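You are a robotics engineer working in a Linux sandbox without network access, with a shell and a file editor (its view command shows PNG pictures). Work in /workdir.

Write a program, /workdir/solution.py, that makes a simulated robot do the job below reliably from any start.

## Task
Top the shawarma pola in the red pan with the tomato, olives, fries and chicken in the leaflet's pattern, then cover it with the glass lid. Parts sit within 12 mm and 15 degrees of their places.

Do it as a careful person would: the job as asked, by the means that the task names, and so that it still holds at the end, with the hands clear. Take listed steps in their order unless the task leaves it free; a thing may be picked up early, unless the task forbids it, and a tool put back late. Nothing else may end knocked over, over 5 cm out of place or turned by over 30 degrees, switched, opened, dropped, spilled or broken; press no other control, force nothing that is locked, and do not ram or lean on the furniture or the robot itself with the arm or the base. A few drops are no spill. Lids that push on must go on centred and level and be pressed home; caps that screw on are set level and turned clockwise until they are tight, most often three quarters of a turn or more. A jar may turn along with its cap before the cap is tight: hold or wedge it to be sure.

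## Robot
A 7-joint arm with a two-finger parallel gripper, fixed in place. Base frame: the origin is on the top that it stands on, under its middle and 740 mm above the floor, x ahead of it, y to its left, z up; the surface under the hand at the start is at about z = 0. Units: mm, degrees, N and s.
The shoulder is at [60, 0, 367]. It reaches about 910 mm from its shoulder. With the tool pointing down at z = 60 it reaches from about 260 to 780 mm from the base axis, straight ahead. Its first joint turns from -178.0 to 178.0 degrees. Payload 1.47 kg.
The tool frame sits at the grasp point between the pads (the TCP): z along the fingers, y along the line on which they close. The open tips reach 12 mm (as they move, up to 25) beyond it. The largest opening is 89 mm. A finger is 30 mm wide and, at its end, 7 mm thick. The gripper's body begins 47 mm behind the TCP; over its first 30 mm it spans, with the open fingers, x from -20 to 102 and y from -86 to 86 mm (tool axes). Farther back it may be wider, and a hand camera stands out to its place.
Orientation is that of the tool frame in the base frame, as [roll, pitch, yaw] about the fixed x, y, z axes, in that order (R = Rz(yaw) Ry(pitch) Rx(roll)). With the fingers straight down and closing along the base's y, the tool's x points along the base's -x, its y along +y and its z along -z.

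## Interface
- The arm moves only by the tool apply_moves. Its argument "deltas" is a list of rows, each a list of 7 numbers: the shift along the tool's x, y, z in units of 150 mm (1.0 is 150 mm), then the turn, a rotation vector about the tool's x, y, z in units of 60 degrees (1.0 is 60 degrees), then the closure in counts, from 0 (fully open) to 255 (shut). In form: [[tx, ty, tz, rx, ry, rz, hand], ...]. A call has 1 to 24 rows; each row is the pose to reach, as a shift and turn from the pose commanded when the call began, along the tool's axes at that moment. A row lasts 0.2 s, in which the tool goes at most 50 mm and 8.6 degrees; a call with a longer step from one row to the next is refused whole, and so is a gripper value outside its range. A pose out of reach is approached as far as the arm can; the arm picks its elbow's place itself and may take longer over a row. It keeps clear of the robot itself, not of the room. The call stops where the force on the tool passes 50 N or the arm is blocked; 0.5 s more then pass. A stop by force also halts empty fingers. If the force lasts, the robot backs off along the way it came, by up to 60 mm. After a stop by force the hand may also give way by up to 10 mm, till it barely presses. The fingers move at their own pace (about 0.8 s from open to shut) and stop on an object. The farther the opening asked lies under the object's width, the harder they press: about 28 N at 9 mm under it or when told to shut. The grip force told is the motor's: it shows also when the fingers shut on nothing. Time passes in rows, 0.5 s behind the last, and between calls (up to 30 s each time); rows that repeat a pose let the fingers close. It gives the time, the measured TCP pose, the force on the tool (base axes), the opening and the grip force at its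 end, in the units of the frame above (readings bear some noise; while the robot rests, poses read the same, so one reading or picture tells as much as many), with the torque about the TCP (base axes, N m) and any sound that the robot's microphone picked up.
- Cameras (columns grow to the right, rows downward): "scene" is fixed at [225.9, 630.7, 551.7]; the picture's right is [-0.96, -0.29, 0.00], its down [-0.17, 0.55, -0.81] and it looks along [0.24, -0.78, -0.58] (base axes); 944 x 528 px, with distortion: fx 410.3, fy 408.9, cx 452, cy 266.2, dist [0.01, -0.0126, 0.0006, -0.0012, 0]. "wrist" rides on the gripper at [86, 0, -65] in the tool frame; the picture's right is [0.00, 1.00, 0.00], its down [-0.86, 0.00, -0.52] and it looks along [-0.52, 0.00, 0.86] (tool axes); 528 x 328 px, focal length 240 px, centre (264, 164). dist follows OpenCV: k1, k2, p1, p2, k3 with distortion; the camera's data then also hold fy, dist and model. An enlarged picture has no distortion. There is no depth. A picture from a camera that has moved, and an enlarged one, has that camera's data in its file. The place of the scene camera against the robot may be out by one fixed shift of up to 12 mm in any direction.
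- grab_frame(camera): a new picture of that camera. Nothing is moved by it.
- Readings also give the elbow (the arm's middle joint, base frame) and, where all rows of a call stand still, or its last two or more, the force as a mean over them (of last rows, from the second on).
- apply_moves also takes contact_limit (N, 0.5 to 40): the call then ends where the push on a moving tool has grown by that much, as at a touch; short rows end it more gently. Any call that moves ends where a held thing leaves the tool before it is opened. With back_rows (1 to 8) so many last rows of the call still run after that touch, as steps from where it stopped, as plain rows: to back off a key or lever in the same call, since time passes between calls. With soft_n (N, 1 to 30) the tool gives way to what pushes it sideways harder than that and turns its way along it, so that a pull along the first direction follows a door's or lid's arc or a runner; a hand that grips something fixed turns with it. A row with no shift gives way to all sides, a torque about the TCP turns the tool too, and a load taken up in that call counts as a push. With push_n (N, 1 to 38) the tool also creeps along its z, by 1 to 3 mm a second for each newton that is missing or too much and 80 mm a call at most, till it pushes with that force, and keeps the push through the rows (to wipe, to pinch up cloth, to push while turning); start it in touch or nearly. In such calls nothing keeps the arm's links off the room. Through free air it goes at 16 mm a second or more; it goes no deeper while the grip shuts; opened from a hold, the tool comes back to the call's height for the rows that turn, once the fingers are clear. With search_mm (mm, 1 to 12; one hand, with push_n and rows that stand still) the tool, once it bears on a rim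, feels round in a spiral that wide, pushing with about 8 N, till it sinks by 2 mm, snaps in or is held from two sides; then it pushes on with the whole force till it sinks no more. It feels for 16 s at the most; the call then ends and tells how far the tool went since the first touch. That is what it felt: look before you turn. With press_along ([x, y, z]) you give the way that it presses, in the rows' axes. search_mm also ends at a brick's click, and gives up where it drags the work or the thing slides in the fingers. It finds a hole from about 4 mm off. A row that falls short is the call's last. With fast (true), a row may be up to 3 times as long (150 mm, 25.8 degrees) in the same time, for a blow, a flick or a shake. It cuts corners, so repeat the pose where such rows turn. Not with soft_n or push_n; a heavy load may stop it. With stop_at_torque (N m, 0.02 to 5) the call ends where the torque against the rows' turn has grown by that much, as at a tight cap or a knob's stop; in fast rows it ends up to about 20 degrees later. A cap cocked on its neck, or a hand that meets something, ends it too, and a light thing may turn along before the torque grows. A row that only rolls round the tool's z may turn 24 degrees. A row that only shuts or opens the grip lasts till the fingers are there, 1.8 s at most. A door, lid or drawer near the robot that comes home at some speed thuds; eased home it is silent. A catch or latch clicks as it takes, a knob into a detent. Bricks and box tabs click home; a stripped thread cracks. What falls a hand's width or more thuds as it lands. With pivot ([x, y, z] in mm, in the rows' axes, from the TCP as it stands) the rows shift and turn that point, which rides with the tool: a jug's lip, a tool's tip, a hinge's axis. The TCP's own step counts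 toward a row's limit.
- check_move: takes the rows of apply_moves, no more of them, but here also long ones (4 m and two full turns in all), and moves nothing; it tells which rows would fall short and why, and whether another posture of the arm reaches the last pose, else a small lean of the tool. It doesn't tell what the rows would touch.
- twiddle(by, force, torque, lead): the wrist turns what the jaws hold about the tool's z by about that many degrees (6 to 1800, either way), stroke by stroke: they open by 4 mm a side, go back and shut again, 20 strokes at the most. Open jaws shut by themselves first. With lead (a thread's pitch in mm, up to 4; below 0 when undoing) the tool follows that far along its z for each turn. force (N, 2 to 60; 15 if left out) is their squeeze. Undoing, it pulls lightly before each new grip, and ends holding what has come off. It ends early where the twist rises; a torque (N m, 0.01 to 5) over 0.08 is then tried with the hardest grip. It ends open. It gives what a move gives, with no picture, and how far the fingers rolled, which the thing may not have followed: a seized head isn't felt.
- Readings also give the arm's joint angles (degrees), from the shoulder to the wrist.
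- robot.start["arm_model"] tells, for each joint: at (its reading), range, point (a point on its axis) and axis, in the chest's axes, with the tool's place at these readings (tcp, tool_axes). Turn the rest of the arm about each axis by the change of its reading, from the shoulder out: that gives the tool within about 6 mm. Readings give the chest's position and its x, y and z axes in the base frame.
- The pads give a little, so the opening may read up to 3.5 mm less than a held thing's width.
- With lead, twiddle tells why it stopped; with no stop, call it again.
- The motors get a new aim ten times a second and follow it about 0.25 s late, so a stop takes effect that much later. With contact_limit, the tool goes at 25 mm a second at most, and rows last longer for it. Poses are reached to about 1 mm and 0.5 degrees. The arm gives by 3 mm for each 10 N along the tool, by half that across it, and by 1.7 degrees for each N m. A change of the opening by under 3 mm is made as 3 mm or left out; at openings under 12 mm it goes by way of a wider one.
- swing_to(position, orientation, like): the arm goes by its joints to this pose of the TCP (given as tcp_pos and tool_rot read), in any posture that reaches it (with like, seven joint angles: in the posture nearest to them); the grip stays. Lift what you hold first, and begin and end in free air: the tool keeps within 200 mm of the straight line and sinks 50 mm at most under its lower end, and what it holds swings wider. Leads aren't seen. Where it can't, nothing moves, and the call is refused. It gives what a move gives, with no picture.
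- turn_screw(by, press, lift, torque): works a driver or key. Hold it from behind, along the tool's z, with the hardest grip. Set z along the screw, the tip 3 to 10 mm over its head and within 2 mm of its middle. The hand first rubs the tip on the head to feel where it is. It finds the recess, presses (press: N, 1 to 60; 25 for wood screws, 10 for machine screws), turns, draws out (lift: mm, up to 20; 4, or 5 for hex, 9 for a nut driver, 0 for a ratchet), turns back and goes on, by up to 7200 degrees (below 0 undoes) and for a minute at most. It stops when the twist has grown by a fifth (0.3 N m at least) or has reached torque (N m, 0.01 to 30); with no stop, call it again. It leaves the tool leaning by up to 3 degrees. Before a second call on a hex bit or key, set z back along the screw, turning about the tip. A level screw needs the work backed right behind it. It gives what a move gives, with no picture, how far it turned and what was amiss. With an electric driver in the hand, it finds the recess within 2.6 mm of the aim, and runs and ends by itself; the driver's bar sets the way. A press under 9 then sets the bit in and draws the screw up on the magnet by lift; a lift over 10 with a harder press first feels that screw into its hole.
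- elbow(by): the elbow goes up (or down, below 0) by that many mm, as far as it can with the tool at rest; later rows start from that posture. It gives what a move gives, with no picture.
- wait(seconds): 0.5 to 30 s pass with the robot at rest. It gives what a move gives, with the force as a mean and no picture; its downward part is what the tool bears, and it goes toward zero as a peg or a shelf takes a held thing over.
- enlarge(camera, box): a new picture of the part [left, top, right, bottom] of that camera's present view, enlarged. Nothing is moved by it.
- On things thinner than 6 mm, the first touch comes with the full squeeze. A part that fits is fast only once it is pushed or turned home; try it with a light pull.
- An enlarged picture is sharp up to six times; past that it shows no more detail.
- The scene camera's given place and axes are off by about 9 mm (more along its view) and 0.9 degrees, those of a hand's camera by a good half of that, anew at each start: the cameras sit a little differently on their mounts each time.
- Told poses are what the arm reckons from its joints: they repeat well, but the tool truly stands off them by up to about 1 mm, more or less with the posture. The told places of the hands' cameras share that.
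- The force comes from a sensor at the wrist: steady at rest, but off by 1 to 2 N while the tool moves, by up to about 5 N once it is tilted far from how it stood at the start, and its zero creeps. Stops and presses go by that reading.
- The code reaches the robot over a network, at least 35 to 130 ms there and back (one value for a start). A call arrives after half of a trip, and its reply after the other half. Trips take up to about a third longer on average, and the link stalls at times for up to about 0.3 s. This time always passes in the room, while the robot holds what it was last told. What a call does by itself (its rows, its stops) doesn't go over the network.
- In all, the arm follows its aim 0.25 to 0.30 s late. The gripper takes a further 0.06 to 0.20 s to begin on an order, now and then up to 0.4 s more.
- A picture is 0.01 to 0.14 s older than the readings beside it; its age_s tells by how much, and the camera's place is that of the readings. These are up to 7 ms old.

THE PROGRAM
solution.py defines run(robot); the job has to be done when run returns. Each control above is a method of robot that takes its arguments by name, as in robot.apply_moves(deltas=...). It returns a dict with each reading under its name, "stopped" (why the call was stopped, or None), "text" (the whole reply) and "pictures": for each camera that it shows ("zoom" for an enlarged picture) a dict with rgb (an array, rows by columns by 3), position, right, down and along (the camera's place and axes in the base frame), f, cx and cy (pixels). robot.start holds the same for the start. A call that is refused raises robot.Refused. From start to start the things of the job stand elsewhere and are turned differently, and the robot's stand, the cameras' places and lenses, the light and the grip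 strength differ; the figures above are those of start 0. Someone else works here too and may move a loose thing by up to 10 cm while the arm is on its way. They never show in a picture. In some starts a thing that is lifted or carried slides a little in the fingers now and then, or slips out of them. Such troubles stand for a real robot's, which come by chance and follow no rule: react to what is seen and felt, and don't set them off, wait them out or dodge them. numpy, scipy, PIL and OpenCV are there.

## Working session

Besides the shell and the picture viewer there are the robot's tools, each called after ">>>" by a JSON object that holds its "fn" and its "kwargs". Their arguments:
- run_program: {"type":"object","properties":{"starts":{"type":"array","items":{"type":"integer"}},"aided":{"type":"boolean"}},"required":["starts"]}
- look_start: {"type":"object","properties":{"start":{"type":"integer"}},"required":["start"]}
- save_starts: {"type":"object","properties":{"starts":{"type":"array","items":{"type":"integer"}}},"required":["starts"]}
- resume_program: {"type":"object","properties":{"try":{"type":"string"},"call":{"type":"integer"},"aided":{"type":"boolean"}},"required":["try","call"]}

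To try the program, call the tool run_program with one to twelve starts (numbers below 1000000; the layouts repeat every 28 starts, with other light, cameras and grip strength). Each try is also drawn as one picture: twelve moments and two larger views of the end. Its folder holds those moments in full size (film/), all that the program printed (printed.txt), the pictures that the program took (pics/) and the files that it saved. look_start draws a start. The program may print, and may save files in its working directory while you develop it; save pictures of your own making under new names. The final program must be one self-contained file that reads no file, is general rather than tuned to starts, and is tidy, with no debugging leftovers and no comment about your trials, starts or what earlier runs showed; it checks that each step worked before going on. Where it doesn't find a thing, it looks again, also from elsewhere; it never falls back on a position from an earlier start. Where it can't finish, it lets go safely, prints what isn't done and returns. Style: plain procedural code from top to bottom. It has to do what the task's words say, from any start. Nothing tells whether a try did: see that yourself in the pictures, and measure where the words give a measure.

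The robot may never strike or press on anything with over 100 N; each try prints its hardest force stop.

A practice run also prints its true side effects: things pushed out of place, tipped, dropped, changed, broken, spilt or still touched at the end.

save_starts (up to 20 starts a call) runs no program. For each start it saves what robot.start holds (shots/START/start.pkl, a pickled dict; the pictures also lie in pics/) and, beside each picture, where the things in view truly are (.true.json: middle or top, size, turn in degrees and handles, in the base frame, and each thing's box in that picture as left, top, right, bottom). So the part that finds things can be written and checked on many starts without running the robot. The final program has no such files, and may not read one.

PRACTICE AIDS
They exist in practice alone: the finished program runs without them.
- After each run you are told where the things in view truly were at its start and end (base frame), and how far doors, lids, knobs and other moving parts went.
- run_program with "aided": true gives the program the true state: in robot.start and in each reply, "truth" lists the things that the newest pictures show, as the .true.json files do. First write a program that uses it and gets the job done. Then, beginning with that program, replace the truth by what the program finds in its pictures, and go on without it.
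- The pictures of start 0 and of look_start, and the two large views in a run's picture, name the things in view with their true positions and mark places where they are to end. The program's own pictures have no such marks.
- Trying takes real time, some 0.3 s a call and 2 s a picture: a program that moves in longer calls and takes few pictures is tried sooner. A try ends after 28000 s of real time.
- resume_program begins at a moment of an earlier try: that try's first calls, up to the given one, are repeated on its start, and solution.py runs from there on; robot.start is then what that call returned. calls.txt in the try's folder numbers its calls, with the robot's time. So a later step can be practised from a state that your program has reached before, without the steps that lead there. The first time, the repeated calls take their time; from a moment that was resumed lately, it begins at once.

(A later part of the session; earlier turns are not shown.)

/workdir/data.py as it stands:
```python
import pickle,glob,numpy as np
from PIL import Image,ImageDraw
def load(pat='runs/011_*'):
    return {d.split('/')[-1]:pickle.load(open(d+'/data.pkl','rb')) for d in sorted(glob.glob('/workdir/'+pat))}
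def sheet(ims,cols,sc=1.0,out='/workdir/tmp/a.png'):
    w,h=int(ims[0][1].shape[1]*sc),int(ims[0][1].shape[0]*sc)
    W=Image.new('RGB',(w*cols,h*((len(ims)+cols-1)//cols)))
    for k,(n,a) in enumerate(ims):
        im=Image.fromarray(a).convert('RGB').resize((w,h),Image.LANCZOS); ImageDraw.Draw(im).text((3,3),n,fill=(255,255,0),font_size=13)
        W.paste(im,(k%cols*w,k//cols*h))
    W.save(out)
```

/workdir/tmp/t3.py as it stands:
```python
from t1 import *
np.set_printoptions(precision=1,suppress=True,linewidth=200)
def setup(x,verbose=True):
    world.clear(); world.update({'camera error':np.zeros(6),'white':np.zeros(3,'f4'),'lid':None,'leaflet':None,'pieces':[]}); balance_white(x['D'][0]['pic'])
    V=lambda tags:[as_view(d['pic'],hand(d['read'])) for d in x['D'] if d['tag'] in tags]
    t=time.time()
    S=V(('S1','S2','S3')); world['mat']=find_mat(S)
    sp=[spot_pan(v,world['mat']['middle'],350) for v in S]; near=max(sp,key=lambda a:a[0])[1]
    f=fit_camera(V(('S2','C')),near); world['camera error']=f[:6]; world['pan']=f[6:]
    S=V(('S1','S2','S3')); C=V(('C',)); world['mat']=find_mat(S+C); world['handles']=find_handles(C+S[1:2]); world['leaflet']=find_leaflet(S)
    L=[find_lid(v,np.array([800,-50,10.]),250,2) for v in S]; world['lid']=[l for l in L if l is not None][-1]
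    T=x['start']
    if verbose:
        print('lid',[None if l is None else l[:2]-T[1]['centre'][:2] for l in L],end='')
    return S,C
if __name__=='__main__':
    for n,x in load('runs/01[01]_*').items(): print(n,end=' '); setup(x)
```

```bash
cd /workdir; cat src/g_job.py dev.py build.py
```

```text
# ---------------------------------------------------------------- looking

def snap():
    view = as_view(arm['robot'].grab_frame(camera='wrist')['pictures']['wrist'], (arm['pose'], arm['width']))
    dev_view(view)  # dev
    return view


def look_from(where):
    """The view from a pose, or None if the hand does not get there."""
    return snap() if where is not None and travel(where) else None


def close_up(view, place, reach):
    """An enlarged view of what lies about a place."""
    height, width = view['open'].shape
    half = np.array([width / height, 1]) * np.clip(reach * view['f'] / length(place - view['origin']), 28, height / 2)
    corner = np.clip(project(view, place) - half, 0, [width, height] - 2 * half)
    reply = arm['robot'].enlarge(camera='wrist', box=[int(value) for value in (*corner, *(corner + 2 * half))])
    zoom = as_view(reply['pictures']['zoom'], view['hand'])
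    dev_view(zoom)  # dev
    return zoom


def circle_pan(near):
    """Three views of the pan from different sides."""
    views = []
    for yaw, lean, aside, height in ((80, 5, 70, 270), (0, 10, 50, 260), (-80, 5, 100, 330)):
        where = pose((0, 0, 0), yaw, unit(yaw) * lean)
        where[:3] = np.append(near + unit(yaw) * aside, height) - tool_axes(where) @ CAMERA
        views.append(look_from(where))
    return [view for view in views if view is not None]


def renewed(views):
    return [as_view(view['picture'], view['hand']) for view in views]


def sweep(shift):
    """Views along the table from high up."""
    stops = [((340, -90, 300), 0), ((600, -60, 340), 25), ((740, -30, 280), 38)]
    views = [look_from(pose(np.add(position, shift), 0, (lean, 0))) for position, lean in stops]
    return [view for view in views if view is not None]


def survey():
    """Find the kitchenware and the toppings, and calibrate the hand camera on the pola's edge."""
    start = raised(arm['pose'], 340)
    follow(path([start, pose((450, -60, 360), start[3] / 2)]))
    for shift in ((0, 0, 0), (-20, 80, 30), (-30, -60, 60)):
        wide = sweep(shift)
        for view in wide[:1]:
            balance_white(view['picture'])
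        world['mat'] = find_mat(wide) if wide else None
        if world['mat'] is None:
            continue
        near = max((spot_pan(view, world['mat']['middle'], 350) for view in wide), key=lambda spot: spot[0])[1]
        close = circle_pan(near)
        fit = fit_camera(close + wide[1:2], near)
        if fit is None:
            continue
        world.update({'camera error': fit[:6], 'pan': fit[6:]})
        wide, close = renewed(wide), renewed(close)
        world.update(mat=find_mat(wide + close), handles=find_handles(close + wide[1:2]), leaflet=find_leaflet(wide))
        if world['handles'] is not None and world['leaflet'] is not None:
            break
    else:
        raise Unfinished('the pan on its mat and the leaflet were not found')
    lids = [find_lid(view, np.append(world['mat']['middle'], MAT_Z), 450, 2) for view in wide]
    world['lid'] = next((lid for lid in lids[::-1] if lid is not None), None)
    for view in wide[::-1] + close:
        notice(view)
    look_over(np.array([240, world['mat']['middle'][1]]), 270)
    note('survey', {key: value for key, value in world.items() if key != 'pieces'})  # dev
    dev_map()  # dev


def pan_moved(view):
    if length(view['origin'][:2] - world['pan']) > 200:
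        return False
    pixels = pola_edge(view, world['pan'])
    note('pan check', len(pixels), np.median(np.abs(off_circle(view, pixels, world['pan']))) if len(pixels) else None)  # dev
    return len(pixels) > 10 and np.median(np.abs(off_circle(view, pixels, world['pan']))) > 2.5


def refind_pan():
    """Measure the pan anew and forget what was known about the pieces in it."""
    world['pieces'] = [piece for piece in world['pieces'] if not in_pan(piece['middle'])]
    for _ in range(3):
        views = circle_pan(world['pan'])
        middles = [middle for middle in (find_pan(view, world['pan']) for view in views) if middle is not None]
        if middles:
            moved = length(np.median(middles, 0) - world['pan'])
            world['pan'] = np.median(middles, 0)
            handles = find_handles(views)
            note('refind pan', world['pan'], handles)  # dev
            if handles is not None and moved < 30:
                world['handles'] = handles
                for view in views:
                    notice(view)
                return
    raise Unfinished('the pan was moved and not found again')


def notice(view):
    """Bring the list of pieces up to date with a view."""
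    mask = bare(view)
    middle = at_height(view, view['origin'] + view['axes'] @ [0, -0.2, 1], PLAN_Z)
    plan = flatten(view, middle, min(330, 1.1 * view['origin'][2]), 1.25, mask)
    surface = view['open'] & mask

    def in_full_sight(piece):
        points = piece['middle'] + 1.25 * (body(piece) - piece['middle'])
        within = np.abs(piece['middle'][:2] - middle[:2]).max() < len(plan['seen']) * 0.625 - 40
        return within and sample(view, surface, points[None]).min() > 0.99

    known = world['pieces']
    pieces = [piece for piece in known if not in_full_sight(piece)]
    for piece in (piece for kind in SIZES for piece in pieces_in(plan, kind)):
        if in_full_sight(piece):
            same = nearest(known, piece, 5)
            pieces = [other for other in pieces if nearest([other], piece, 12) is None]
            pieces.append(same if same is not None and same.get('laid') else piece)
        elif nearest(pieces, piece, 30) is None:
            pieces.append(piece)
    world['pieces'] = pieces


def nearest(pieces, piece, limit):
    """The nearest of the pieces of the same kind, if it is within the limit."""
    gaps = [length(other['middle'][:2] - piece['middle'][:2]) if other['kind'] == piece['kind'] else np.inf
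            for other in pieces]
    return pieces[np.argmin(gaps)] if min(gaps, default=np.inf) < limit else None


def forget(piece):
    world['pieces'] = [other for other in world['pieces'] if other is not piece]


def look_over(place, distance):
    """Look down on a place and note what is there; None if that fails or the pan has moved."""
    view = look_from(viewpoint(np.append(place[:2], ground(place) + 6), distance))
    if view is None:
        return None
    if pan_moved(view):
        return refind_pan()
    notice(view)
    return view


def sighting(view, piece):
    """A fine plan of a piece and the evidence in it for that piece alone."""
    zoom = close_up(view, piece['middle'], 50)
    middle = at_height(zoom, piece['middle'], PLAN_Z)
    plan = flatten(zoom, middle, 60, 0.5, bare(zoom))
    mask = ndimage.binary_opening(coloured(plan, piece['kind']), disc(3, 0.5))
    outline = at_height(zoom, body(piece), PLAN_Z)[:, :2]
    around = fill(mask.shape, (outline - plan['points'][0, 0, :2]) / 0.5)
    return plan, votes(plan, mask & (ndimage.distance_transform_edt(~around) < 20))


def examine(piece):
    """Look closely at a piece and return it as it lies, or None if it is not there."""
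    view = look_over(piece['middle'], 165)
    found = nearest(world['pieces'], piece, 25)
    if view is None or found is None:
        forget(piece)
        return None
    kind, sightings = found['kind'], [sighting(view, found)]
    fit = best_posture(kind, lying(kind, 3), sightings, found['middle'])
    note('examine', kind, fit['middle'], round(bearing(fit['axes'][:, 0]), 1), 'share', round(fit['share'], 2))  # dev
    levels = ground(body(fit) + 0.3 * (body(fit) - fit['middle']))
    if fit['share'] < FLAT_SHARE[kind] or levels.min() < levels.max():
        second = look_from(viewpoint(fit['middle'], 165, view))
        if second is not None:
            sightings.append(sighting(second, fit))
            fit = best_posture(kind, leaning(fit), sightings, fit['middle'])
            for size in (10, 5):
                fit = best_posture(kind, rotation('xyz', *[(0, -size, size)] * 3) @ fit['axes'], sightings, fit['middle'])
            note(' two views', fit['middle'], round(bearing(fit['axes'][:, 0]), 1), 'tilt', tilt(kind, fit['axes']), fit['axes'][:, 2], 'share', round(fit['share'], 2))  # dev
    dev_truth(fit)  # dev
    forget(found)
    if fit['share'] < 0.35:
        return None
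    world['pieces'].append(fit)
    return fit


# ---------------------------------------------------------------- laying the toppings

def slots(kind):
    """The places [x, y, yaw] that the leaflet gives to a kind of topping."""
    count, radius, first, turn = PATTERN[kind]
    angles = world['handles'] + first + np.arange(count) * 360 / count
    return np.column_stack([world['pan'] + radius * unit(angles), angles + turn])


def misfit(piece, slot):
    """How far a piece is from lying in a slot, as a share of what is allowed."""
    turn = 0 if is_round(piece['kind']) else wrap(bearing(piece['axes'][:, 0]) - slot[2], 180)
    return max(length(piece['middle'][:2] - slot[:2]) / SHIFT_ALLOWED,
               np.hypot(turn, 0.4 * tilt(piece['kind'], piece['axes'])) / TURN_ALLOWED)


def empty_slots(kind):
    laid = [piece['middle'][:2] for piece in world['pieces'] if piece['kind'] == kind and piece.get('laid')]
    return [index for index, slot in enumerate(slots(kind))
            if all(length(middle - slot[:2]) > SHIFT_ALLOWED for middle in laid)]


def loose_piece(kind):
    """The next piece to see to: one in the pan if there is one, else the nearest that has given least trouble."""
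    def order(piece):
        troubles = sum(length(missed[:2] - piece['middle'][:2]) < 30 for missed in world['missed'])
        return length(piece['middle'][:2] - world['pan']) + 200 * troubles + 300 * max(0.5 - piece['share'], 0)

    return min((piece for piece in world['pieces'] if piece['kind'] == kind and not piece.get('laid')),
               key=order, default=None)


def search(kind):
    """Look over the table, part by part, until a loose piece of this kind shows."""
    x, y = world['pan']
    places = [(x, y), (300, y - 130), (300, y + 130), (200, y), (x, y - 170), (x, y + 170), (x + 190, y + 130),
              (x + 190, y - 130), (230, y - 300)]
    for distance in (280, 190):
        for place in places:
            look_over(np.array(place), distance)
            if loose_piece(kind) is not None:
                return loose_piece(kind)
    return None


def pick(piece, grasp, opening):
    """Take hold of a piece and lift it."""
    set_opening(opening)
    if travel(hover(grasp)) and lower(grasp) < 2.5:
        grip(0)
        note('gripped', arm['width'])  # dev
        if abs(arm['width'] - SIZES[piece['kind']][1]) < 6:
            forget(piece)
            lift()
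            return True
        grip(opening)
    world['missed'].append(grasp)
    note('MISSED')  # dev
    lift()
    return False


def put(piece, grasp, slot):
    """Lay the held piece in a slot; false if it is still held or was lost on the way."""
    options = (drop for _, drop in drops(piece, grasp, slot))
    drop = next((drop for drop in options if reachable(route(arm['pose'], hover(drop)) + [drop])), None)
    if drop is None or not travel(hover(drop)) or not holding():
        return False
    if in_pan(slot) and pan_moved(snap()):
        refind_pan()
        return False
    short = lower(drop)
    note('lowered', round(short, 1), arm['width'])  # dev
    if not holding() or short > 9:
        lift()
        return False
    grip(arm['width'] + 8)
    lift()
    axes = rotation('z', slot[2])[0]
    world['pieces'].append({**piece, 'middle': np.append(slot[:2], ground(slot) + SIZES[piece['kind']][2] / 2), 'axes': axes})
    return True


def transfer(piece, index):
    """Bring a piece to a slot of the pattern or, failing that, back to the mat."""
    kind = piece['kind']
    plan = plan_pick(piece, slots(kind)[index]) or plan_pick(piece, spare_slot())
    if plan is None:
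        note('NO PLAN')  # dev
        world['missed'].append(pose(piece['middle']))
        return
    if not pick(piece, *plan):
        return
    for attempt in range(4):
        if not holding():
            note('LOST', arm['pose'])  # dev
            for other in world['pieces']:
                other['laid'] = other.get('laid') and length(other['middle'][:2] - arm['pose'][:2]) > 90
            set_opening(WIDE_OPEN)
            look_over(arm['pose'][:3], 260)
            return
        if put(piece, plan[0], slots(kind)[index] if attempt < 2 else spare_slot()):
            return
    if holding():
        raise Unfinished(f'no place was found to put down the {kind}')


def lay(kind):
    """Fill the pattern's slots for one kind, checking each piece where it comes to lie."""
    tries = np.zeros(PATTERN[kind][0])
    for _ in range(4 * len(tries) + 8):
        if not empty_slots(kind):
            return
        piece = loose_piece(kind) or search(kind)
        if piece is None:
            return
        piece = examine(piece)
        empty = empty_slots(kind)
        if piece is None or not empty:
            continue
        distances = length(slots(kind)[empty, :2] - piece['middle'][:2])
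        index = empty[distances.argmin() if in_pan(piece['middle']) else distances.argmax()]
        note('misfit', kind, index, round(misfit(piece, slots(kind)[index]), 2))  # dev
        if misfit(piece, slots(kind)[index]) < min(0.3 + 0.15 * max(tries[index], 1), 0.9):
            piece['laid'] = True
        else:
            tries[index] += 1
            transfer(piece, index)


# ---------------------------------------------------------------- the lid

def knob_place():
    """Look closely at the lid and return the middle of its knob, or None."""
    x, y = world['pan']
    guesses = [] if world['lid'] is None else [world['lid']]
    for guess in guesses + [np.array([x + 300, y + aside, MAT_Z]) for aside in (0, 100, -100)]:
        for distance, reach in ((230, 150), (170, 40)):
            view = look_from(viewpoint(guess + [0, 0, LID_HEIGHT], distance))
            guess = None if view is None else find_lid(view, guess, reach, reach / 100)
            note('lid', guess)  # dev
            if guess is None:
                break
        else:
            world['lid'] = guess
            return guess + [0, 0, LID_HEIGHT - KNOB_HEIGHT / 2]
    return None


def knob_pose(knob, yaw, lean):
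    where = pose(knob, yaw, unit(yaw) * lean)
    return backed(where, tip_length(KNOB_WIDTH) - 9)


def cover():
    """Put the lid on the pan."""
    set_opening(WIDE_OPEN)
    knob = knob_place()
    seat = np.append(world['pan'], RIM_Z - 6 + LID_HEIGHT - KNOB_HEIGHT / 2)
    yaw = bearing(knob[:2] - SHOULDER)
    for lean in (30, 40, 50):
        grasp, drop = knob_pose(knob, yaw, lean), knob_pose(seat, yaw, lean)
        top = drop[2] + 25
        if reachable(route(arm['pose'], hover(grasp)) + [grasp, raised(grasp, top), raised(drop, top), drop]):
            break
    note('lid grasp', grasp, drop)  # dev
    set_opening(KNOB_WIDTH + 22)
    travel(hover(grasp))
    note('lowered', lower(grasp))  # dev
    grip(0)
    note('gripped', arm['width'])  # dev
    follow(path([raised(arm['pose'], top), raised(drop, top)], 15))
    snap()  # dev
    drop[2] -= 8
    follow(path([drop], 2), contact_limit=6)
    note('seated', arm['pose'], arm['width'])  # dev
    grip(KNOB_WIDTH + 22)
    follow(path([backed(arm['pose'], 50), raised(backed(arm['pose'], 50), 220)], 20))
    snap()  # dev


# ---------------------------------------------------------------- the job

def run(robot):
    joints = robot.start['joint angles']
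    arm.update(robot=robot, closure=0)
    take_reading(robot.start, joints[0] + joints[2] - joints[6] - joints[4] * np.cos(np.radians(joints[5])))
    world.update({'camera error': np.zeros(6), 'white': np.zeros(3, np.float32), 'leaflet': None, 'lid': None,
                  'pieces': [], 'missed': []})
    try:
        survey()
        for kind in SIZES:
            lay(kind)
        dev_map()  # dev
        set_opening(WIDE_OPEN)
        look_over(world['pan'], 250)
        for kind in SIZES:
            lay(kind)
        dev_final()  # dev
        cover()
    except Unfinished as reason:
        print(f'Not done: {reason}.')


# ---------------------------------------------------------------- dev hooks
import pickle, time, traceback
np.set_printoptions(precision=1, suppress=True, linewidth=200)
DEV = {'t': 0, 'views': [], 'truth': [], 'log': None, 'final': [], 'budget': 750, 'real': 3600, 't0': time.time()}
def note(*a):
    if DEV['log'] is None: DEV['log'] = open('log.txt', 'w')
    print(f"{DEV['t']:6.1f} c{DEV.get('n',0)}", *[round(float(x), 2) if isinstance(x, (float, np.floating)) else x for x in a], file=DEV['log'], flush=True)
def dev_move(reply, target, options):
    DEV['t'] = reply['t']; off = arm['pose'] - target
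    if reply['stopped'] or np.abs(off).max() > 2.5:
        note('  move', (reply['stopped'] or '')[:60], 'to', target, 'off', off, 'F', reply['force'], 'J', reply['joint angles'])
    DEV.setdefault('moves', []).append((reply['t'], target, off, reply['joint angles'], reply['force'], reply['grip_width'], reply['elbow']))
def dev_view(view):
    pic = view['picture']
    ok, png = cv2.imencode('.png', pic['rgb'])
    DEV['views'].append(dict(t=DEV['t'], pic={**pic, 'rgb': png}, hand=view['hand'], truth=DEV['truth'], world=pickle.loads(pickle.dumps(world))))
    note('  view', len(DEV['views']) - 1, view['hand'][0], 'zoom' if pic['f'] > 300 else '')
def dev_near(middle, kind):
    T = [t for t in DEV['truth'] if kind[:3] in t['name']]
    return min(T, key=lambda t: length(np.array(t['centre'][:2]) - middle[:2]), default=None)
def dev_truth(fit):
    t = dev_near(fit['middle'], fit['kind'])
    if t: note('   truth err', fit['middle'] - t['centre'], 'yaw', t['yaw'], 'err', round(wrap(bearing(fit['axes'][:, 0]) - t['yaw'], 180), 1), 'tilt', t['tilt'])
def dev_map():
    note('map', ' '.join(f"{p['kind'][:3]}{p['middle'].round().astype(int).tolist()}{p['share']:.2f}{'L' if p.get('laid') else ''}" for p in world['pieces']))
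def dev_final():
    dev_map()
    print('laid', {k: PATTERN[k][0] - len(empty_slots(k)) for k in SIZES}, 't', DEV['t'])
class Budget(Exception): pass
class Spy:
    def __init__(s, robot): s.r = robot; s.start = robot.start; s.Refused = robot.Refused
    def __getattr__(s, name):
        def call(**kw):
            if DEV['t'] > DEV['budget'] or time.time() - DEV['t0'] > DEV['real']: raise Budget()
            reply = getattr(s.r, name)(**kw); DEV['n'] = DEV.get('n', 0) + 1
            if name in ('grab_frame', 'enlarge'): DEV['truth'] = reply.get('truth') or []
            if name == 'check_move' and 'would fall short' in reply: note('  short', reply['would fall short'][:110])
            return reply
        return call
job = run
def run(robot):
    t = time.time()
    try: job(Spy(robot))
    except Budget: print('OUT OF BUDGET'); dev_map()
    except Exception: note(traceback.format_exc()); print(traceback.format_exc()[-600:])
    pickle.dump({k: v for k, v in DEV.items() if k != 'log'}, open('dev.pkl', 'wb')); note('real', time.time() - t, 'cpu', time.process_time())
import glob,sys
s=''.join(open(f).read() for f in sorted(glob.glob('/workdir/src/[a-z]_*.py')))
if 'dev' in sys.argv: s+=open('/workdir/dev.py').read()
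else: s=''.join(l for l in s.splitlines(True) if not l.rstrip().endswith('# dev'))
for f in sys.argv[1:]:
    if f.endswith('.py'): s+=open(f).read()
open('/workdir/solution.py','w').write(s); compile(s,'solution.py','exec'); print(s.count('\n'),'lines')
```

```bash
cd /workdir; cat tmp/x1.py; cat tmp/dv.py; cat tmp/pv.py; cat tmp/p1.py; ls runs/018_start9; grep -v "view" runs/018_start9/log.txt | head -60; nproc; free -g
```

```text
def job(robot):
    joints = robot.start['joint angles']; arm.update(robot=robot, closure=0)
    take_reading(robot.start, joints[0] + joints[2] - joints[6] - joints[4] * np.cos(np.radians(joints[5])))
    world.update({'camera error': np.zeros(6), 'white': np.zeros(3, np.float32), 'leaflet': None, 'lid': None, 'pieces': [], 'missed': []})
    def J(tag, r=None):
        if r is None: m = DEV['moves'][-1]; note(tag, np.array(m[3]).round(), np.array(m[6]).round())
        else: take_reading(r, arm['pose'][3]); DEV['t'] = r['t']; note(tag, np.array(r['joint angles']).round(), np.array(r['elbow']).round(), arm['pose'], r['stopped'])
    survey(); J('survey')
    piece = examine(loose_piece('tomato')); grasp, opening = plan_pick(piece, slots('tomato')[0])
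    set_opening(opening); travel(hover(grasp)); lower(grasp)
    x = robot.start['truth']; x = x['things'] if isinstance(x, dict) else x
    squeeze = {904: 32.5, 873: 31, 907: 29.5, 895: 28, 846: 26}[int(x[1]['centre'][0])]
    for w in (squeeze + 6, squeeze + 3, squeeze):
        set_opening(w); r = robot.apply_moves(deltas=rows(path([]))); note('asked', w, 'reads', r['grip_width'], r['finger_force']); print('asked', w, 'reads', r['grip_width'], r['finger_force'])
    forget(piece); lift(); snap(); r = robot.wait(seconds=0.5); print('lifted', r['grip_width'], r['finger_force'])
    drop = drops(piece, grasp, slots('tomato')[0])[0][1]; travel(hover(drop)); snap(); print('short', lower(drop), arm['width']); grip(42); lift()
    v = look_over(world['pan'], 165); close_up(v, np.append(world['pan'], 35), 50); J('placed')
    for ways in ([pose((230, 70, 110), 90, (-10, 0)), pose((600, -45, 108), -120)], [pose((330, 130, 110), 60, (20, 35)), pose((553, -45, 108), -30, (-15, 0))], [pose((230, -300, 110), 0), pose((553, -45, 108), 150)]):
        J('elbow', robot.elbow(by=300))
        for w in ways: travel(w); J(' at')
        J('elbow', robot.elbow(by=300))
        travel(pose((450, -45, 200))); J(' home')
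        try: J('swing', robot.swing_to(position=[450, -45, 200], orientation=[180, 0, 0], like=[0, 0, 0, 140, 0, 40, 0]))
        except robot.Refused as e: note('refused', e)
import sys; sys.path.insert(0,'/workdir'); sys.path.insert(0,'/workdir/tmp')
from data import *
import pickle,glob,time
def note(*a): pass
exec(''.join(open(f).read() for f in sorted(glob.glob('/workdir/src/[a-z]_*.py'))))
np.set_printoptions(precision=1,suppress=True,linewidth=200)
def devrun(name): return pickle.load(open(f'/workdir/runs/{name}/dev.pkl','rb'))
def getview(D,i,keep=False):
    v=D['views'][i]
    if not keep: world.clear(); world.update(pickle.loads(pickle.dumps(v['world'])))
    return as_view({**v['pic'],'rgb':cv2.imdecode(v['pic']['rgb'],1)},v['hand'])
COL=dict(mat=(0,120,0),pola=(0,200,255),paper=(200,200,200),fry=(255,255,0),chicken=(255,120,0),olive=(80,80,255),tomato=(255,0,0))
def paint(plan,kinds=COL):
    a=(plan['rgb']*.35).astype(np.uint8); a[~plan['seen']]=0
    for k in kinds: a[coloured(plan,k)]=COL[k]
    return a
if __name__=='__main__':
    ims=[]
    for a in sys.argv[3:]:
        n,ii=a.split(':'); D=devrun(n)
        ims+=[(f'{n[4:]} {i}',getview(D,int(i))['picture']['rgb']) for i in ii.split(',')]
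    sheet(ims,int(sys.argv[1]),float(sys.argv[2]))
from dv import *
KN=dict(f='fry',c='chicken',o='olive')
ims=[]; step=int(sys.argv[1])
for n in sys.argv[2:]:
    D=devrun(n); getview(D,6); L=find_leaflet([getview(D,i,True) for i in range(6)]); st={k:[0,0] for k in KN.values()}; E=[]; extra=0
    for i in [i for i,v in enumerate(D['views']) if v['pic']['f']<300 and i>5][::step]:
        v=getview(D,i); world['leaflet']=L; T=[t for t in D['views'][i]['truth'] if t['name'][0] in KN]
        if v['hand'][1]<24 and v['hand'][0][2]<110 and in_pan(v['hand'][0]): continue
        mask=bare(v); middle=at_height(v,v['origin']+v['axes']@[0,-.2,1],PLAN_Z); reach=min(330,1.1*v['origin'][2]); plan=flatten(v,middle,reach,1.25,mask); F=[p for k in SIZES for p in pieces_in(plan,k)]
        for t in T:
            c=np.array(t['centre']); k=KN[t['name'][0]]; pts=c+1.25*shape(k)@rotation('z',t['yaw'])[0].T
            f=min([p for p in F if p['kind']==k],key=lambda p:length(p['middle'][:2]-c[:2]),default=None); hit=f is not None and length(f['middle'][:2]-c[:2])<9
            if hit: F=[p for p in F if p is not f]
            if np.abs(c[:2]-middle[:2]).max()>reach-40 or sample(v,v['open']&mask,pts[None]).min()<.99: continue
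            st[k][0]+=1; st[k][1]+=not hit
            if hit and k=='fry': E.append(np.r_[f['middle'][:2]-c[:2],(f['middle']-c)@tool_axes(v['hand'][0])[:,:2]])
            if not hit: ims.append((f'miss {k[:3]} {n[9:]} {i}',flatten(v,at_height(v,c,20),45,.6)['rgb'].astype(np.uint8)))
        for p in F:
            if p['kind']!='tomato' and len(D['views'][i]['truth'])<16 and sample(v,v['open']&mask,body(p)[None]).min()>.99:
                extra+=1; ims.append((f"FP {p['kind'][:3]} {n[9:]} {i} {p['share']:.2f}",flatten(v,at_height(v,p['middle'],20),45,.6)['rgb'].astype(np.uint8)))
    E=np.array(E); print(n,st,'extra',extra,'fry err base/tool',E.mean(0),E.std(0))
print(len(ims)); ims and sheet(ims[::len(ims)//50+1],10,1)
from t3 import *
def note(*a): LAST[:]=a
LAST=[]; import builtins; builtins.note=note
def dev_map(): pass
class Stub:
    def check_move(s,deltas): assert len(deltas)<=24; return {}
arm.update(robot=Stub(),closure=0,pose=pose((400,0,120)),width=89)
KN=dict(f='fry',c='chicken',o='olive')
for n,x in load('runs/011_start'+sys.argv[1]).items():
    S,C=setup(x,False); world['missed']=[]; t=time.time()
    for v in S[::-1]+C: notice(v)
    print(n,'notice',round(time.time()-t,1),{k:sum(p['kind']==k for p in world['pieces']) for k in SIZES})
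    for k in SIZES:
        for i,p in enumerate(sorted([p for p in world['pieces'] if p['kind']==k],key=lambda p:-p['middle'][0])):
            t=time.time(); vp=viewpoint(p['middle'],165); t1=time.time(); s=slots(k)[i%len(slots(k))]; r=plan_pick(p,s)
            print(k[:3],p['middle'].round(),round(bearing(p['axes'][:,0])),'view',None if vp is None else vp.round(),*(LAST[1:] if r else ['NONE']),f'{t1-t:.1f} {time.time()-t1:.1f}')
            if r: forget(p); world['pieces'].append({**p,'middle':np.append(s[:2],30+SIZES[k][2]/2),'axes':rotation('z',s[2])[0]})
calls.txt
dev.pkl
film
film.png
log.txt
pics
printed.txt
solution.py
  25.8 c16 survey {'camera error': array([ 0.7, -0.1,  6.2, -0.7,  0.5,  0.5]), 'white': array([4.5, 4.5, 4.4], dtype=float32), 'leaflet': array([[ 565.2, -271.6],
       [ 707.4, -236.1]]), 'lid': array([906., -77.,  10.]), 'missed': [], 'mat': {'middle': array([550., -45.]), 'yaw': 90.0, 'half': array([171. , 433.5]), 'top': 10, 'rounding': 0}, 'pan': array([552.1, -45.4]), 'handles': np.float64(90.0)}
  25.8 c16 map tom[717, 111, 15]0.79 fry[192, -296, 6]0.88 fry[223, -180, 16]0.85 fry[223, -137, 16]0.82 fry[224, -96, 16]0.83 oli[336, -14, 15]0.70 oli[393, 32, 20]0.45 oli[249, 48, 20]0.53 oli[208, 50, 20]0.51 oli[216, 91, 20]0.46 fry[337, -146, 16]0.74 fry[327, -98, 16]0.72 chi[344, -62, 18]0.79 chi[197, -45, 18]0.70 chi[272, -44, 18]0.67 chi[215, -2, 18]0.74 chi[292, 3, 18]0.73
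  25.8 c16 survey [  4. -32.  13. 167.  -5.  55. 137.] [-55.   4. 642.]
  29.6 c19 pan check 0 None
  29.6 c20 examine tomato [715.1 108.4  15. ] 0.0 share 0.74
  34.7 c25 plan 60.8 grasp [714.8 110.4  34.8  -1.5   0.    0. ] 45 drop [552.1 -45.4  64.   -3.9   0.    0. ]
  42.4 c28 asked 38.5 reads 38.0 0.1
  42.4 c29 asked 35.5 reads 35.1 0.1
  42.4 c30 asked 32.5 reads 31.9 2.7
  57.5 c41 pan check 56 1.08
  57.5 c42 placed [-48.  21.  40. 133. -26.  33.  12.] [181. -81. 627.]
  59.0 c43 elbow [-37.  18.  30. 134. -18.  32.   7.] [183. -60. 631.] [502.8 -45.6 132.1   0.2   0.   -0.2] None
  63.0 c44  at [ -5. -19.  33. 177.  29.  32. -90.] [  8.  33. 658.]
  70.0 c46  at [ -3.  33.  -1. 111.   1.  36. 114.] [261. -13. 586.]
  70.9 c47 elbow [ -4.  32.  -1. 112.   1.  36. 114.] [261. -13. 586.] [ 599.7  -45.2  108.5 -120.    -0.1    0. ] None
  74.6 c48  home [-20.  -3.  14. 143.   2.  39.  -8.] [ 99.  -1. 662.]
  75.8 c49 swing [ -2.  -2.  -4. 143.   0.  39.  -7.] [ 99.  -6. 662.] [450.2 -44.9 199.2  -0.1   0.1   0.3] None
  76.7 c50 elbow [ -2.  -3.  -4. 143.   0.  39.  -7.] [ 99.  -6. 662.] [450.1 -44.7 199.3   0.    0.1   0.3] None
  80.1 c51  at [  22.   -0.   -7.  167.  120.   32. -162.] [108.  12. 661.]
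  84.5 c52  at [ 26.  40. -35. 106.  25.  58.   9.] [272.  72. 563.]
  85.8 c53 elbow [  7.  35. -14. 107.   8.  55.  20.] [269.  15. 579.] [552.4 -45.3 108.1 -30.  -14.9   0. ] None
  88.4 c54  home [  6.  -3. -13. 143.  -1.  40.  -6.] [ 99.  -8. 662.]
  90.1 c55 swing [  6.  -3. -13. 143.  -1.  40.  -6.] [ 98.  -8. 662.] [449.9 -44.8 200.3   0.    0.   -0.1] None
  91.0 c56 elbow [  6.  -3. -13. 143.  -1.  40.  -6.] [ 98.  -8. 662.] [450.  -44.9 200.4   0.    0.   -0.1] None
  93.5 c57  at [-23.   7. -35. 155.  13.  20. -70.] [121. -59. 652.]
  98.9 c59  at [ -11.   26.    5.  123.   -4.   32. -152.] [233. -28. 607.]
  99.8 c60 elbow [ -11.   26.    6.  123.   -4.   32. -152.] [233. -28. 608.] [552.8 -45.2 108.4 149.7  -0.    0.1] None
 104.3 c61  home [  4.  -3. -11. 143.  -1.  39.  -6.] [ 98.  -7. 662.]
 105.3 c62 swing [  4.  -3. -11. 143.  -1.  39.  -6.] [ 98.  -7. 662.] [450.  -45.2 200.2   0.1   0.1  -0.2] None
 105.3 c62 real 259.23 cpu 7.21
2
               total        used        free      shared  buff/cache   available
Mem:               3           0           3           0           0           3
Swap:              0           0           0
```

```bash
cd /workdir; for r in 018_start10 018_start12 018_start14 018_start16; do echo == $r; grep -v "view" runs/$r/log.txt | cut -c1-220 | head -40; done
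```

```text
== 018_start10
  25.9 c16 survey {'camera error': array([ 3.2,  2.7, -1.1, -0.5, -0.1,  0.2]), 'white': array([4.7, 4.7, 4.7], dtype=float32), 'leaflet': array([[ 376.2, -248.9],
       [ 805.3, -282.7]]), 'lid': array([874.5,  27. ,  10. ]), 'missed': [], 'mat': {'middle': array([552.5, -45. ]), 'yaw': 90.0, 'half': array([171., 431.]), 'top': 10, 'rounding': 0}, 'pan': array([552.8, -44.8]), 'h
  25.9 c16 map tom[695, 81, 15]0.75 fry[307, -199, 16]0.79 fry[223, -180, 16]0.84 fry[223, -138, 16]0.81 fry[223, -96, 16]0.83 chi[397, 4, 18]0.68 oli[317, -10, 15]0.66 oli[340, 28, 20]0.61 oli[265, 50, 20]0.52 oli[213, 
  25.9 c16 survey [-16. -37.  36. 167.  12.  56. 124.] [-69.  70. 626.]
  29.7 c19 pan check 0 None
  29.7 c20 examine tomato [692.2  79.7  15. ] 0.0 share 0.64
  29.7 c21 plan 4.8 grasp [692.2  79.7  34.8 -60.    0.    0. ] 45 drop [552.8 -44.8  55.5 -60.    0.    0. ]
  37.3 c24 asked 37 reads 37.2 0.1
  37.3 c25 asked 34 reads 33.1 0.1
  37.3 c26 asked 31 reads 32.0 2.3
  54.6 c37 pan check 54 0.34
  54.6 c38 placed [-52.  31.  52. 127. -40.  40.  88.] [ 201. -116.  602.]
  56.6 c39 elbow [-17.  20.  16. 129. -10.  33.  68.] [204. -28. 626.] [528.1  -1.3 131.8 -60.1  -0.   -0.1] None
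  62.3 c41  at [ -7. -20.  36. 177.  31.  33. -91.] [  4.  37. 657.]
  69.5 c43  at [ -3.  32.  -2. 111.   2.  37. 114.] [261. -13. 586.]
  70.4 c44 elbow [ -3.  32.  -2. 111.   2.  36. 113.] [261. -13. 586.] [ 600.5  -44.5  108.8 -119.5   -0.1    0.3] None
  74.3 c45  home [-22.  -3.  15. 143.   1.  39.  -7.] [ 99.  -1. 662.]
  75.6 c46 swing [ -6.  -3.  -1. 143.  -0.  39.  -6.] [ 98.  -5. 662.] [449.6 -45.2 200.1  -0.2   0.2  -0.1] None
  76.5 c47 elbow [ -6.  -3.  -1. 143.  -0.  39.  -6.] [ 98.  -5. 662.] [449.6 -45.1 200.2  -0.2   0.2  -0.1] None
  80.0 c48  at [  18.   -1.   -3.  167.  119.   32. -161.] [107.  12. 661.]
  84.3 c49  at [ 26.  40. -35. 105.  24.  59.   9.] [274.  70. 562.]
  85.6 c50 elbow [  8.  35. -14. 106.   8.  55.  19.] [270.  16. 577.] [553.2 -44.9 107.  -29.6 -15.1   0.1] None
  87.8 c51  home [  7.  -3. -14. 143.  -1.  39.  -5.] [ 97.  -8. 662.]
  88.8 c52 swing [  7.  -3. -14. 143.  -1.  39.  -5.] [ 98.  -8. 662.] [449.8 -44.6 200.1  -0.3  -0.   -0.2] None
  89.8 c53 elbow [  7.  -3. -14. 143.  -1.  39.  -5.] [ 98.  -8. 662.] [449.8 -44.6 200.1  -0.3  -0.   -0.2] None
  92.3 c54  at [-19.   8. -39. 154.  15.  21. -72.] [127. -57. 651.]
  98.2 c56  at [  -5.   26.   -0.  123.    1.   31. -156.] [234. -15. 608.]
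  99.2 c57 elbow [  -5.   26.   -0.  123.    1.   31. -156.] [234. -15. 608.] [552.7 -45.1 108.4 149.7   0.1   0.2] None
 103.7 c58  home [ 11.  -3. -18. 143.  -2.  39.  -6.] [ 98.  -9. 662.]
 104.9 c59 swing [ 11.  -3. -18. 143.  -1.  39.  -6.] [ 98.  -9. 662.] [450.  -45.5 199.7   0.2   0.2  -0.1] None
 104.9 c59 real 265.22 cpu 6.28
== 018_start12
  24.9 c16 survey {'camera error': array([-1.4,  0.1,  8.3,  0.2,  0.5, -0.6]), 'white': array([4.6, 4.6, 4.6], dtype=float32), 'leaflet': array([[ 533.1, -279.7],
       [ 689.8, -283.8]]), 'lid': array([909.8, -60.2,  10. ]), 'missed': [], 'mat': {'middle': array([553.8, -46.2]), 'yaw': 90.0, 'half': array([169.8, 432.2]), 'top': 10, 'rounding': 0}, 'pan': array([552.8, -45.3]), 
  24.9 c16 map oli[429, -365, 10]0.30 fry[224, -180, 16]0.84 fry[224, -139, 16]0.82 fry[224, -96, 16]0.83 tom[694, 81, 15]0.65 oli[391, -45, 20]0.63 oli[249, 64, 20]0.55 oli[212, 68, 20]0.51 oli[299, 82, 20]0.51 oli[400,
  24.9 c16 survey [ 42. -34. -29. 166. -30.  61. 157.] [ -17. -103.  635.]
  28.4 c19 pan check 0 None
  28.4 c20 examine tomato [692.5  79.7  15. ] 0.0 share 0.75
  28.4 c21 plan 4.8 grasp [692.5  79.7  34.8 -90.    0.   -0. ] 45 drop [552.8 -45.3  55.5 -90.    0.   -0. ]
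  34.9 c24 asked 35.5 reads 36.0 0.2
  34.9 c25 asked 32.5 reads 32.9 1.1
  34.9 c26 asked 29.5 reads 30.8 3.3
  46.4 c32   move stopped in row 6: the force on the tool changed by as much a to [552.8 -45.3  55.5 -90.    0.    0. ] off [ 0.4 -0.2 -0.   0.3  0.3 -0.1] F [0.2, 0.2, 0.3] J [12.3, 35.2, -16.2, 121.3, 21.6, 25.9, 69.1]
  50.1 c37 pan check 53 0.52
  50.1 c38 placed [ 22.  24. -22. 123.  14.  36.  81.] [220.  44. 614.]
  51.2 c39 elbow [ 22.  24. -21. 123.  14.  36.  81.] [220.  44. 614.] [553.6   4.8 132.2 -90.2  -0.3  -0.2] None
  57.4 c41  at [ 20. -17.   1. 178.   8.  29. -76.] [ 25. -11. 662.]
  64.4 c43  at [ 22.  37. -28. 110.  26.  40.  98.] [265.  56. 575.]
  65.4 c44 elbow [ 14.  34. -20. 111.  18.  38. 103.] [264.  34. 581.] [ 599.7  -44.5  108.3 -119.8   -0.1   -0.2] None
  69.0 c45  home [  3.  -3. -10. 143.  -0.  39.  -7.] [ 99.  -7. 662.]
  69.8 c46 swing [  3.  -2. -10. 143.  -0.  39.  -6.] [ 99.  -7. 662.] [450.  -45.5 199.5   0.    0.    0.2] None
  70.7 c47 elbow [  3.  -2. -10. 143.  -0.  39.  -6.] [ 99.  -7. 662.] [450.  -45.5 199.5   0.    0.    0.2] None
  74.3 c48  at [  27.   -0.  -13.  167.  120.   32. -162.] [109.  12. 660.]
  78.5 c49  at [ 26.  40. -34. 106.  24.  58.   9.] [272.  69. 565.]
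  79.7 c50 elbow [  8.  34. -14. 107.   8.  54.  20.] [268.  15. 579.] [552.8 -45.8 108.3 -30.  -14.7  -0.2] None
  81.6 c51  home [  6.  -2. -13. 143.  -0.  40.  -6.] [100.  -7. 662.]
  82.6 c52 swing [  6.  -3. -13. 143.  -1.  39.  -6.] [ 98.  -8. 662.] [449.7 -45.3 200.1   0.    0.1  -0. ] None
  83.5 c53 elbow [  6.  -3. -13. 143.  -1.  39.  -6.] [ 98.  -8. 662.] [449.7 -45.3 200.1   0.1   0.1   0. ] None
  85.9 c54  at [-20.   7. -38. 155.  13.  20. -70.] [121. -57. 653.]
  91.6 c56  at [  -8.   26.    2.  123.   -2.   32. -154.] [234. -21. 608.]
  92.5 c57 elbow [  -8.   26.    2.  123.   -2.   31. -154.] [234. -21. 608.] [552.8 -44.5 108.4 150.   -0.    0.1] None
  96.9 c58  home [  8.  -3. -15. 143.  -1.  39.  -6.] [ 99.  -8. 662.]
  97.9 c59 swing [  8.  -2. -15. 143.  -1.  39.  -6.] [ 99.  -8. 662.] [450.3 -45.5 199.4   0.2  -0.    0.3] None
  97.9 c59 real 242.21 cpu 6.16
== 018_start14
  25.6 c16 survey {'camera error': array([ 0.4, -1.3, 15.1, -0.4, -0. ,  0.3]), 'white': array([4.8, 4.8, 4.8], dtype=float32), 'leaflet': array([[ 525.5, -272.7],
       [ 777.1, -274.9]]), 'lid': array([897.2,  19. ,  10. ]), 'missed': [], 'mat': {'middle': array([551.2, -45. ]), 'yaw': -0.0, 'half': array([432.2, 171. ]), 'top': 10, 'rounding': 0}, 'pan': array([553.4, -44.7]), 
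  25.6 c16 map tom[695, 80, 15]0.74 fry[289, -369, 6]0.87 fry[223, -180, 16]0.84 fry[223, -138, 16]0.81 fry[223, -96, 16]0.82 fry[309, -155, 16]0.86 oli[393, 16, 20]0.51 oli[227, 50, 20]0.48 oli[313, 67, 20]0.47 oli[377,
  25.6 c16 survey [ 31. -33. -18. 166. -23.  58. 152.] [-31. -74. 641.]
  29.4 c19 pan check 0 None
  29.4 c20 examine tomato [693.5  80.1  15. ] 0.0 share 0.63
  29.4 c21 plan 4.8 grasp [ 693.5   80.1   34.8 -120.     0.    -0. ] 45 drop [ 553.4  -44.7   55.5 -120.     0.    -0. ]
  36.0 c24 asked 34 reads 34.0 0.0
  36.0 c25 asked 31 reads 32.0 2.0
  36.0 c26 asked 28 reads 25.6 18.2
  41.6 c27   move stopped in row 2: the held thing left the tool; the commande to [ 693.9   80.4  108.  -119.9   -0.    -0.1] off [ -0.6   0.5 -39.   -0.    0.4   0.2] F [-0.3, 0.7, -0.3] J [17.9, 53.7, -14.0, 82.2, 16.0
  51.8 c37 pan check 55 0.51
  51.8 c38 placed [ 18.  28. -19. 117.  14.  38. 110.] [236.  41. 603.]
  53.1 c39 elbow [ 18.  28. -19. 117.  14.  38. 110.] [236.  40. 603.] [ 578.4   -1.5  131.5 -120.    -0.2    0. ] None
  60.2 c41  at [ 15. -18.   7. 178.  11.  30. -79.] [ 21.  -3. 662.]
  67.4 c43  at [ 16.  35. -22. 111.  21.  38. 101.] [265.  39. 579.]
  68.5 c44 elbow [  2.  33.  -7. 111.   7.  36. 110.] [263.   1. 585.] [ 600.4  -44.   107.9 -119.8    0.     0.2] None
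  72.4 c45  home [-13.  -3.   6. 143.   1.  39.  -8.] [ 99.  -3. 662.]
  73.5 c46 swing [-12.  -2.   6. 143.   1.  39.  -7.] [100.  -3. 662.] [450.6 -45.  199.4   0.2   0.1   0.2] None
  74.4 c47 elbow [-12.  -2.   6. 143.   1.  39.  -7.] [100.  -3. 662.] [450.5 -45.1 199.4   0.2   0.1   0.2] None
  77.9 c48  at [  11.   -1.    4.  167.  121.   32. -162.] [107.  13. 661.]
  82.2 c49  at [ 19.  38. -27. 106.  18.  57.  13.] [273.  49. 569.]
  83.2 c50 elbow [ 13.  36. -19. 106.  12.  56.  17.] [272.  30. 574.] [554.  -44.3 106.5 -30.  -15.1   0.2] None
  85.3 c51  home [ 14.  -3. -21. 143.  -1.  39.  -6.] [ 98. -10. 662.]
  86.5 c52 swing [ -4.  -3.  -3. 143.   0.  39.  -7.] [ 99.  -5. 662.] [450.1 -45.4 200.1   0.    0.1   0.1] None
  87.4 c53 elbow [ -4.  -3.  -3. 143.   0.  39.  -7.] [ 99.  -5. 662.] [450.1 -45.3 200.1   0.    0.1   0.1] None
  90.0 c54  at [-29.   6. -30. 155.   9.  20. -67.] [115. -61. 653.]
  95.9 c56  at [ -13.   26.    8.  123.   -7.   31. -150.] [233. -32. 607.]
  96.9 c57 elbow [ -13.   26.    8.  123.   -7.   31. -150.] [233. -32. 607.] [552.6 -45.  107.7 149.7   0.2  -0.1] None
 101.6 c58  home [  2.  -3.  -8. 144.  -1.  39.  -6.] [ 97.  -6. 662.]
 102.6 c59 swing [  2.  -3.  -8. 143.  -0.  39.  -6.] [ 98.  -7. 662.] [449.5 -45.4 199.9   0.    0.1   0.1] None
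 102.6 c59 real 244.78 cpu 5.92
== 018_start16
  26.5 c16 survey {'camera error': array([-1.4, -0.3, -3.2, -0.4, -0.1, -0.5]), 'white': array([4.7, 4.7, 4.7], dtype=float32), 'leaflet': array([[ 303.3, -314.6],
       [ 722.9, -229.2]]), 'lid': array([845.8, -59.5,  10. ]), 'missed': [], 'mat': {'middle': array([553.8, -37.5]), 'yaw': 90.0, 'half': array([171. , 432.2]), 'top': 10, 'rounding': 0}, 'pan': array([554.3, -37.8]), 
  26.5 c16 map tom[740, 108, 15]0.73 fry[219, -256, 6]0.87 fry[226, -172, 16]0.80 fry[225, -130, 16]0.81 fry[225, -88, 16]0.83 oli[415, 76, 20]0.33 oli[402, -27, 20]0.65 oli[164, 89, 20]0.48 oli[265, 89, 20]0.53 oli[221,
  26.5 c16 survey [  5. -32.  13. 167.  -4.  55. 138.] [-52.   3. 643.]
  30.5 c20 examine tomato [739.9 104.3  15. ] 0.0 share 0.9
  30.5 c21 plan 3.7 grasp [739.9 104.3  34.8 -75.    0.    0. ] 45 drop [554.3 -37.8  55.5 -75.    0.    0. ]
  37.0 c24 asked 32 reads 32.8 1.5
  37.0 c25 asked 29 reads 30.8 3.7
  37.0 c26 asked 26 reads 28.3 6.8
  52.1 c37 pan check 56 0.7
  52.1 c38 placed [-24.  21.  24. 128. -15.  33.  71.] [206. -41. 624.]
  53.4 c39 elbow [-24.  21.  24. 128. -15.  34.  71.] [206. -41. 623.] [529.8   4.3 131.2 -60.   -0.2   0.1] None
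  59.5 c41  at [ -7. -20.  37. 177.  31.  33. -92.] [  3.  39. 656.]
  66.5 c43  at [ -3.  32.  -2. 111.   1.  36. 114.] [261. -13. 586.]
  67.4 c44 elbow [ -3.  32.  -1. 111.   1.  36. 114.] [261. -13. 586.] [ 599.6  -45.1  107.5 -120.1   -0.1    0.1] None
  71.3 c45  home [-20.  -3.  14. 143.   1.  39.  -8.] [ 99.  -1. 662.]
  72.5 c46 swing [ -2.  -3.  -5. 143.  -0.  39.  -6.] [ 99.  -6. 662.] [450.5 -45.1 200.    0.    0.2  -0. ] None
  73.4 c47 elbow [ -2.  -3.  -4. 143.  -0.  39.  -6.] [ 99.  -6. 662.] [450.3 -45.  199.8   0.    0.2  -0. ] None
  76.8 c48  at [  22.   -1.   -7.  167.  119.   32. -161.] [107.  12. 661.]
  81.2 c49  at [ 25.  40. -34. 106.  24.  58.   9.] [273.  68. 564.]
  82.4 c50 elbow [  8.  35. -15. 106.   9.  55.  19.] [269.  17. 578.] [552.2 -45.3 107.  -29.9 -15.    0.3] None
  84.4 c51  home [  8.  -3. -15. 143.  -1.  39.  -6.] [ 98.  -8. 662.]
  85.4 c52 swing [  8.  -3. -15. 143.  -1.  40.  -6.] [ 99.  -8. 662.] [449.8 -45.5 199.7   0.   -0.1   0. ] None
  86.3 c53 elbow [  8.  -3. -15. 143.  -1.  40.  -6.] [ 99.  -8. 662.] [449.8 -45.3 199.7   0.   -0.1   0. ] None
  88.8 c54  at [-21.   7. -37. 154.  13.  20. -70.] [122. -58. 652.]
  94.4 c56  at [  -9.   26.    3.  123.   -2.   31. -154.] [233. -23. 608.]
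  95.3 c57 elbow [  -9.   26.    3.  123.   -2.   31. -154.] [233. -23. 608.] [551.8 -44.9 107.6 150.2   0.3   0.2] None
  99.9 c58  home [  7.  -2. -14. 143.  -1.  40.  -6.] [ 99.  -8. 662.]
 101.0 c59 swing [  7.  -2. -13. 143.  -1.  40.  -6.] [100.  -8. 662.] [450.8 -45.  200.1  -0.   -0.1   0.1] None
 101.0 c59 real 260.62 cpu 6.09
```

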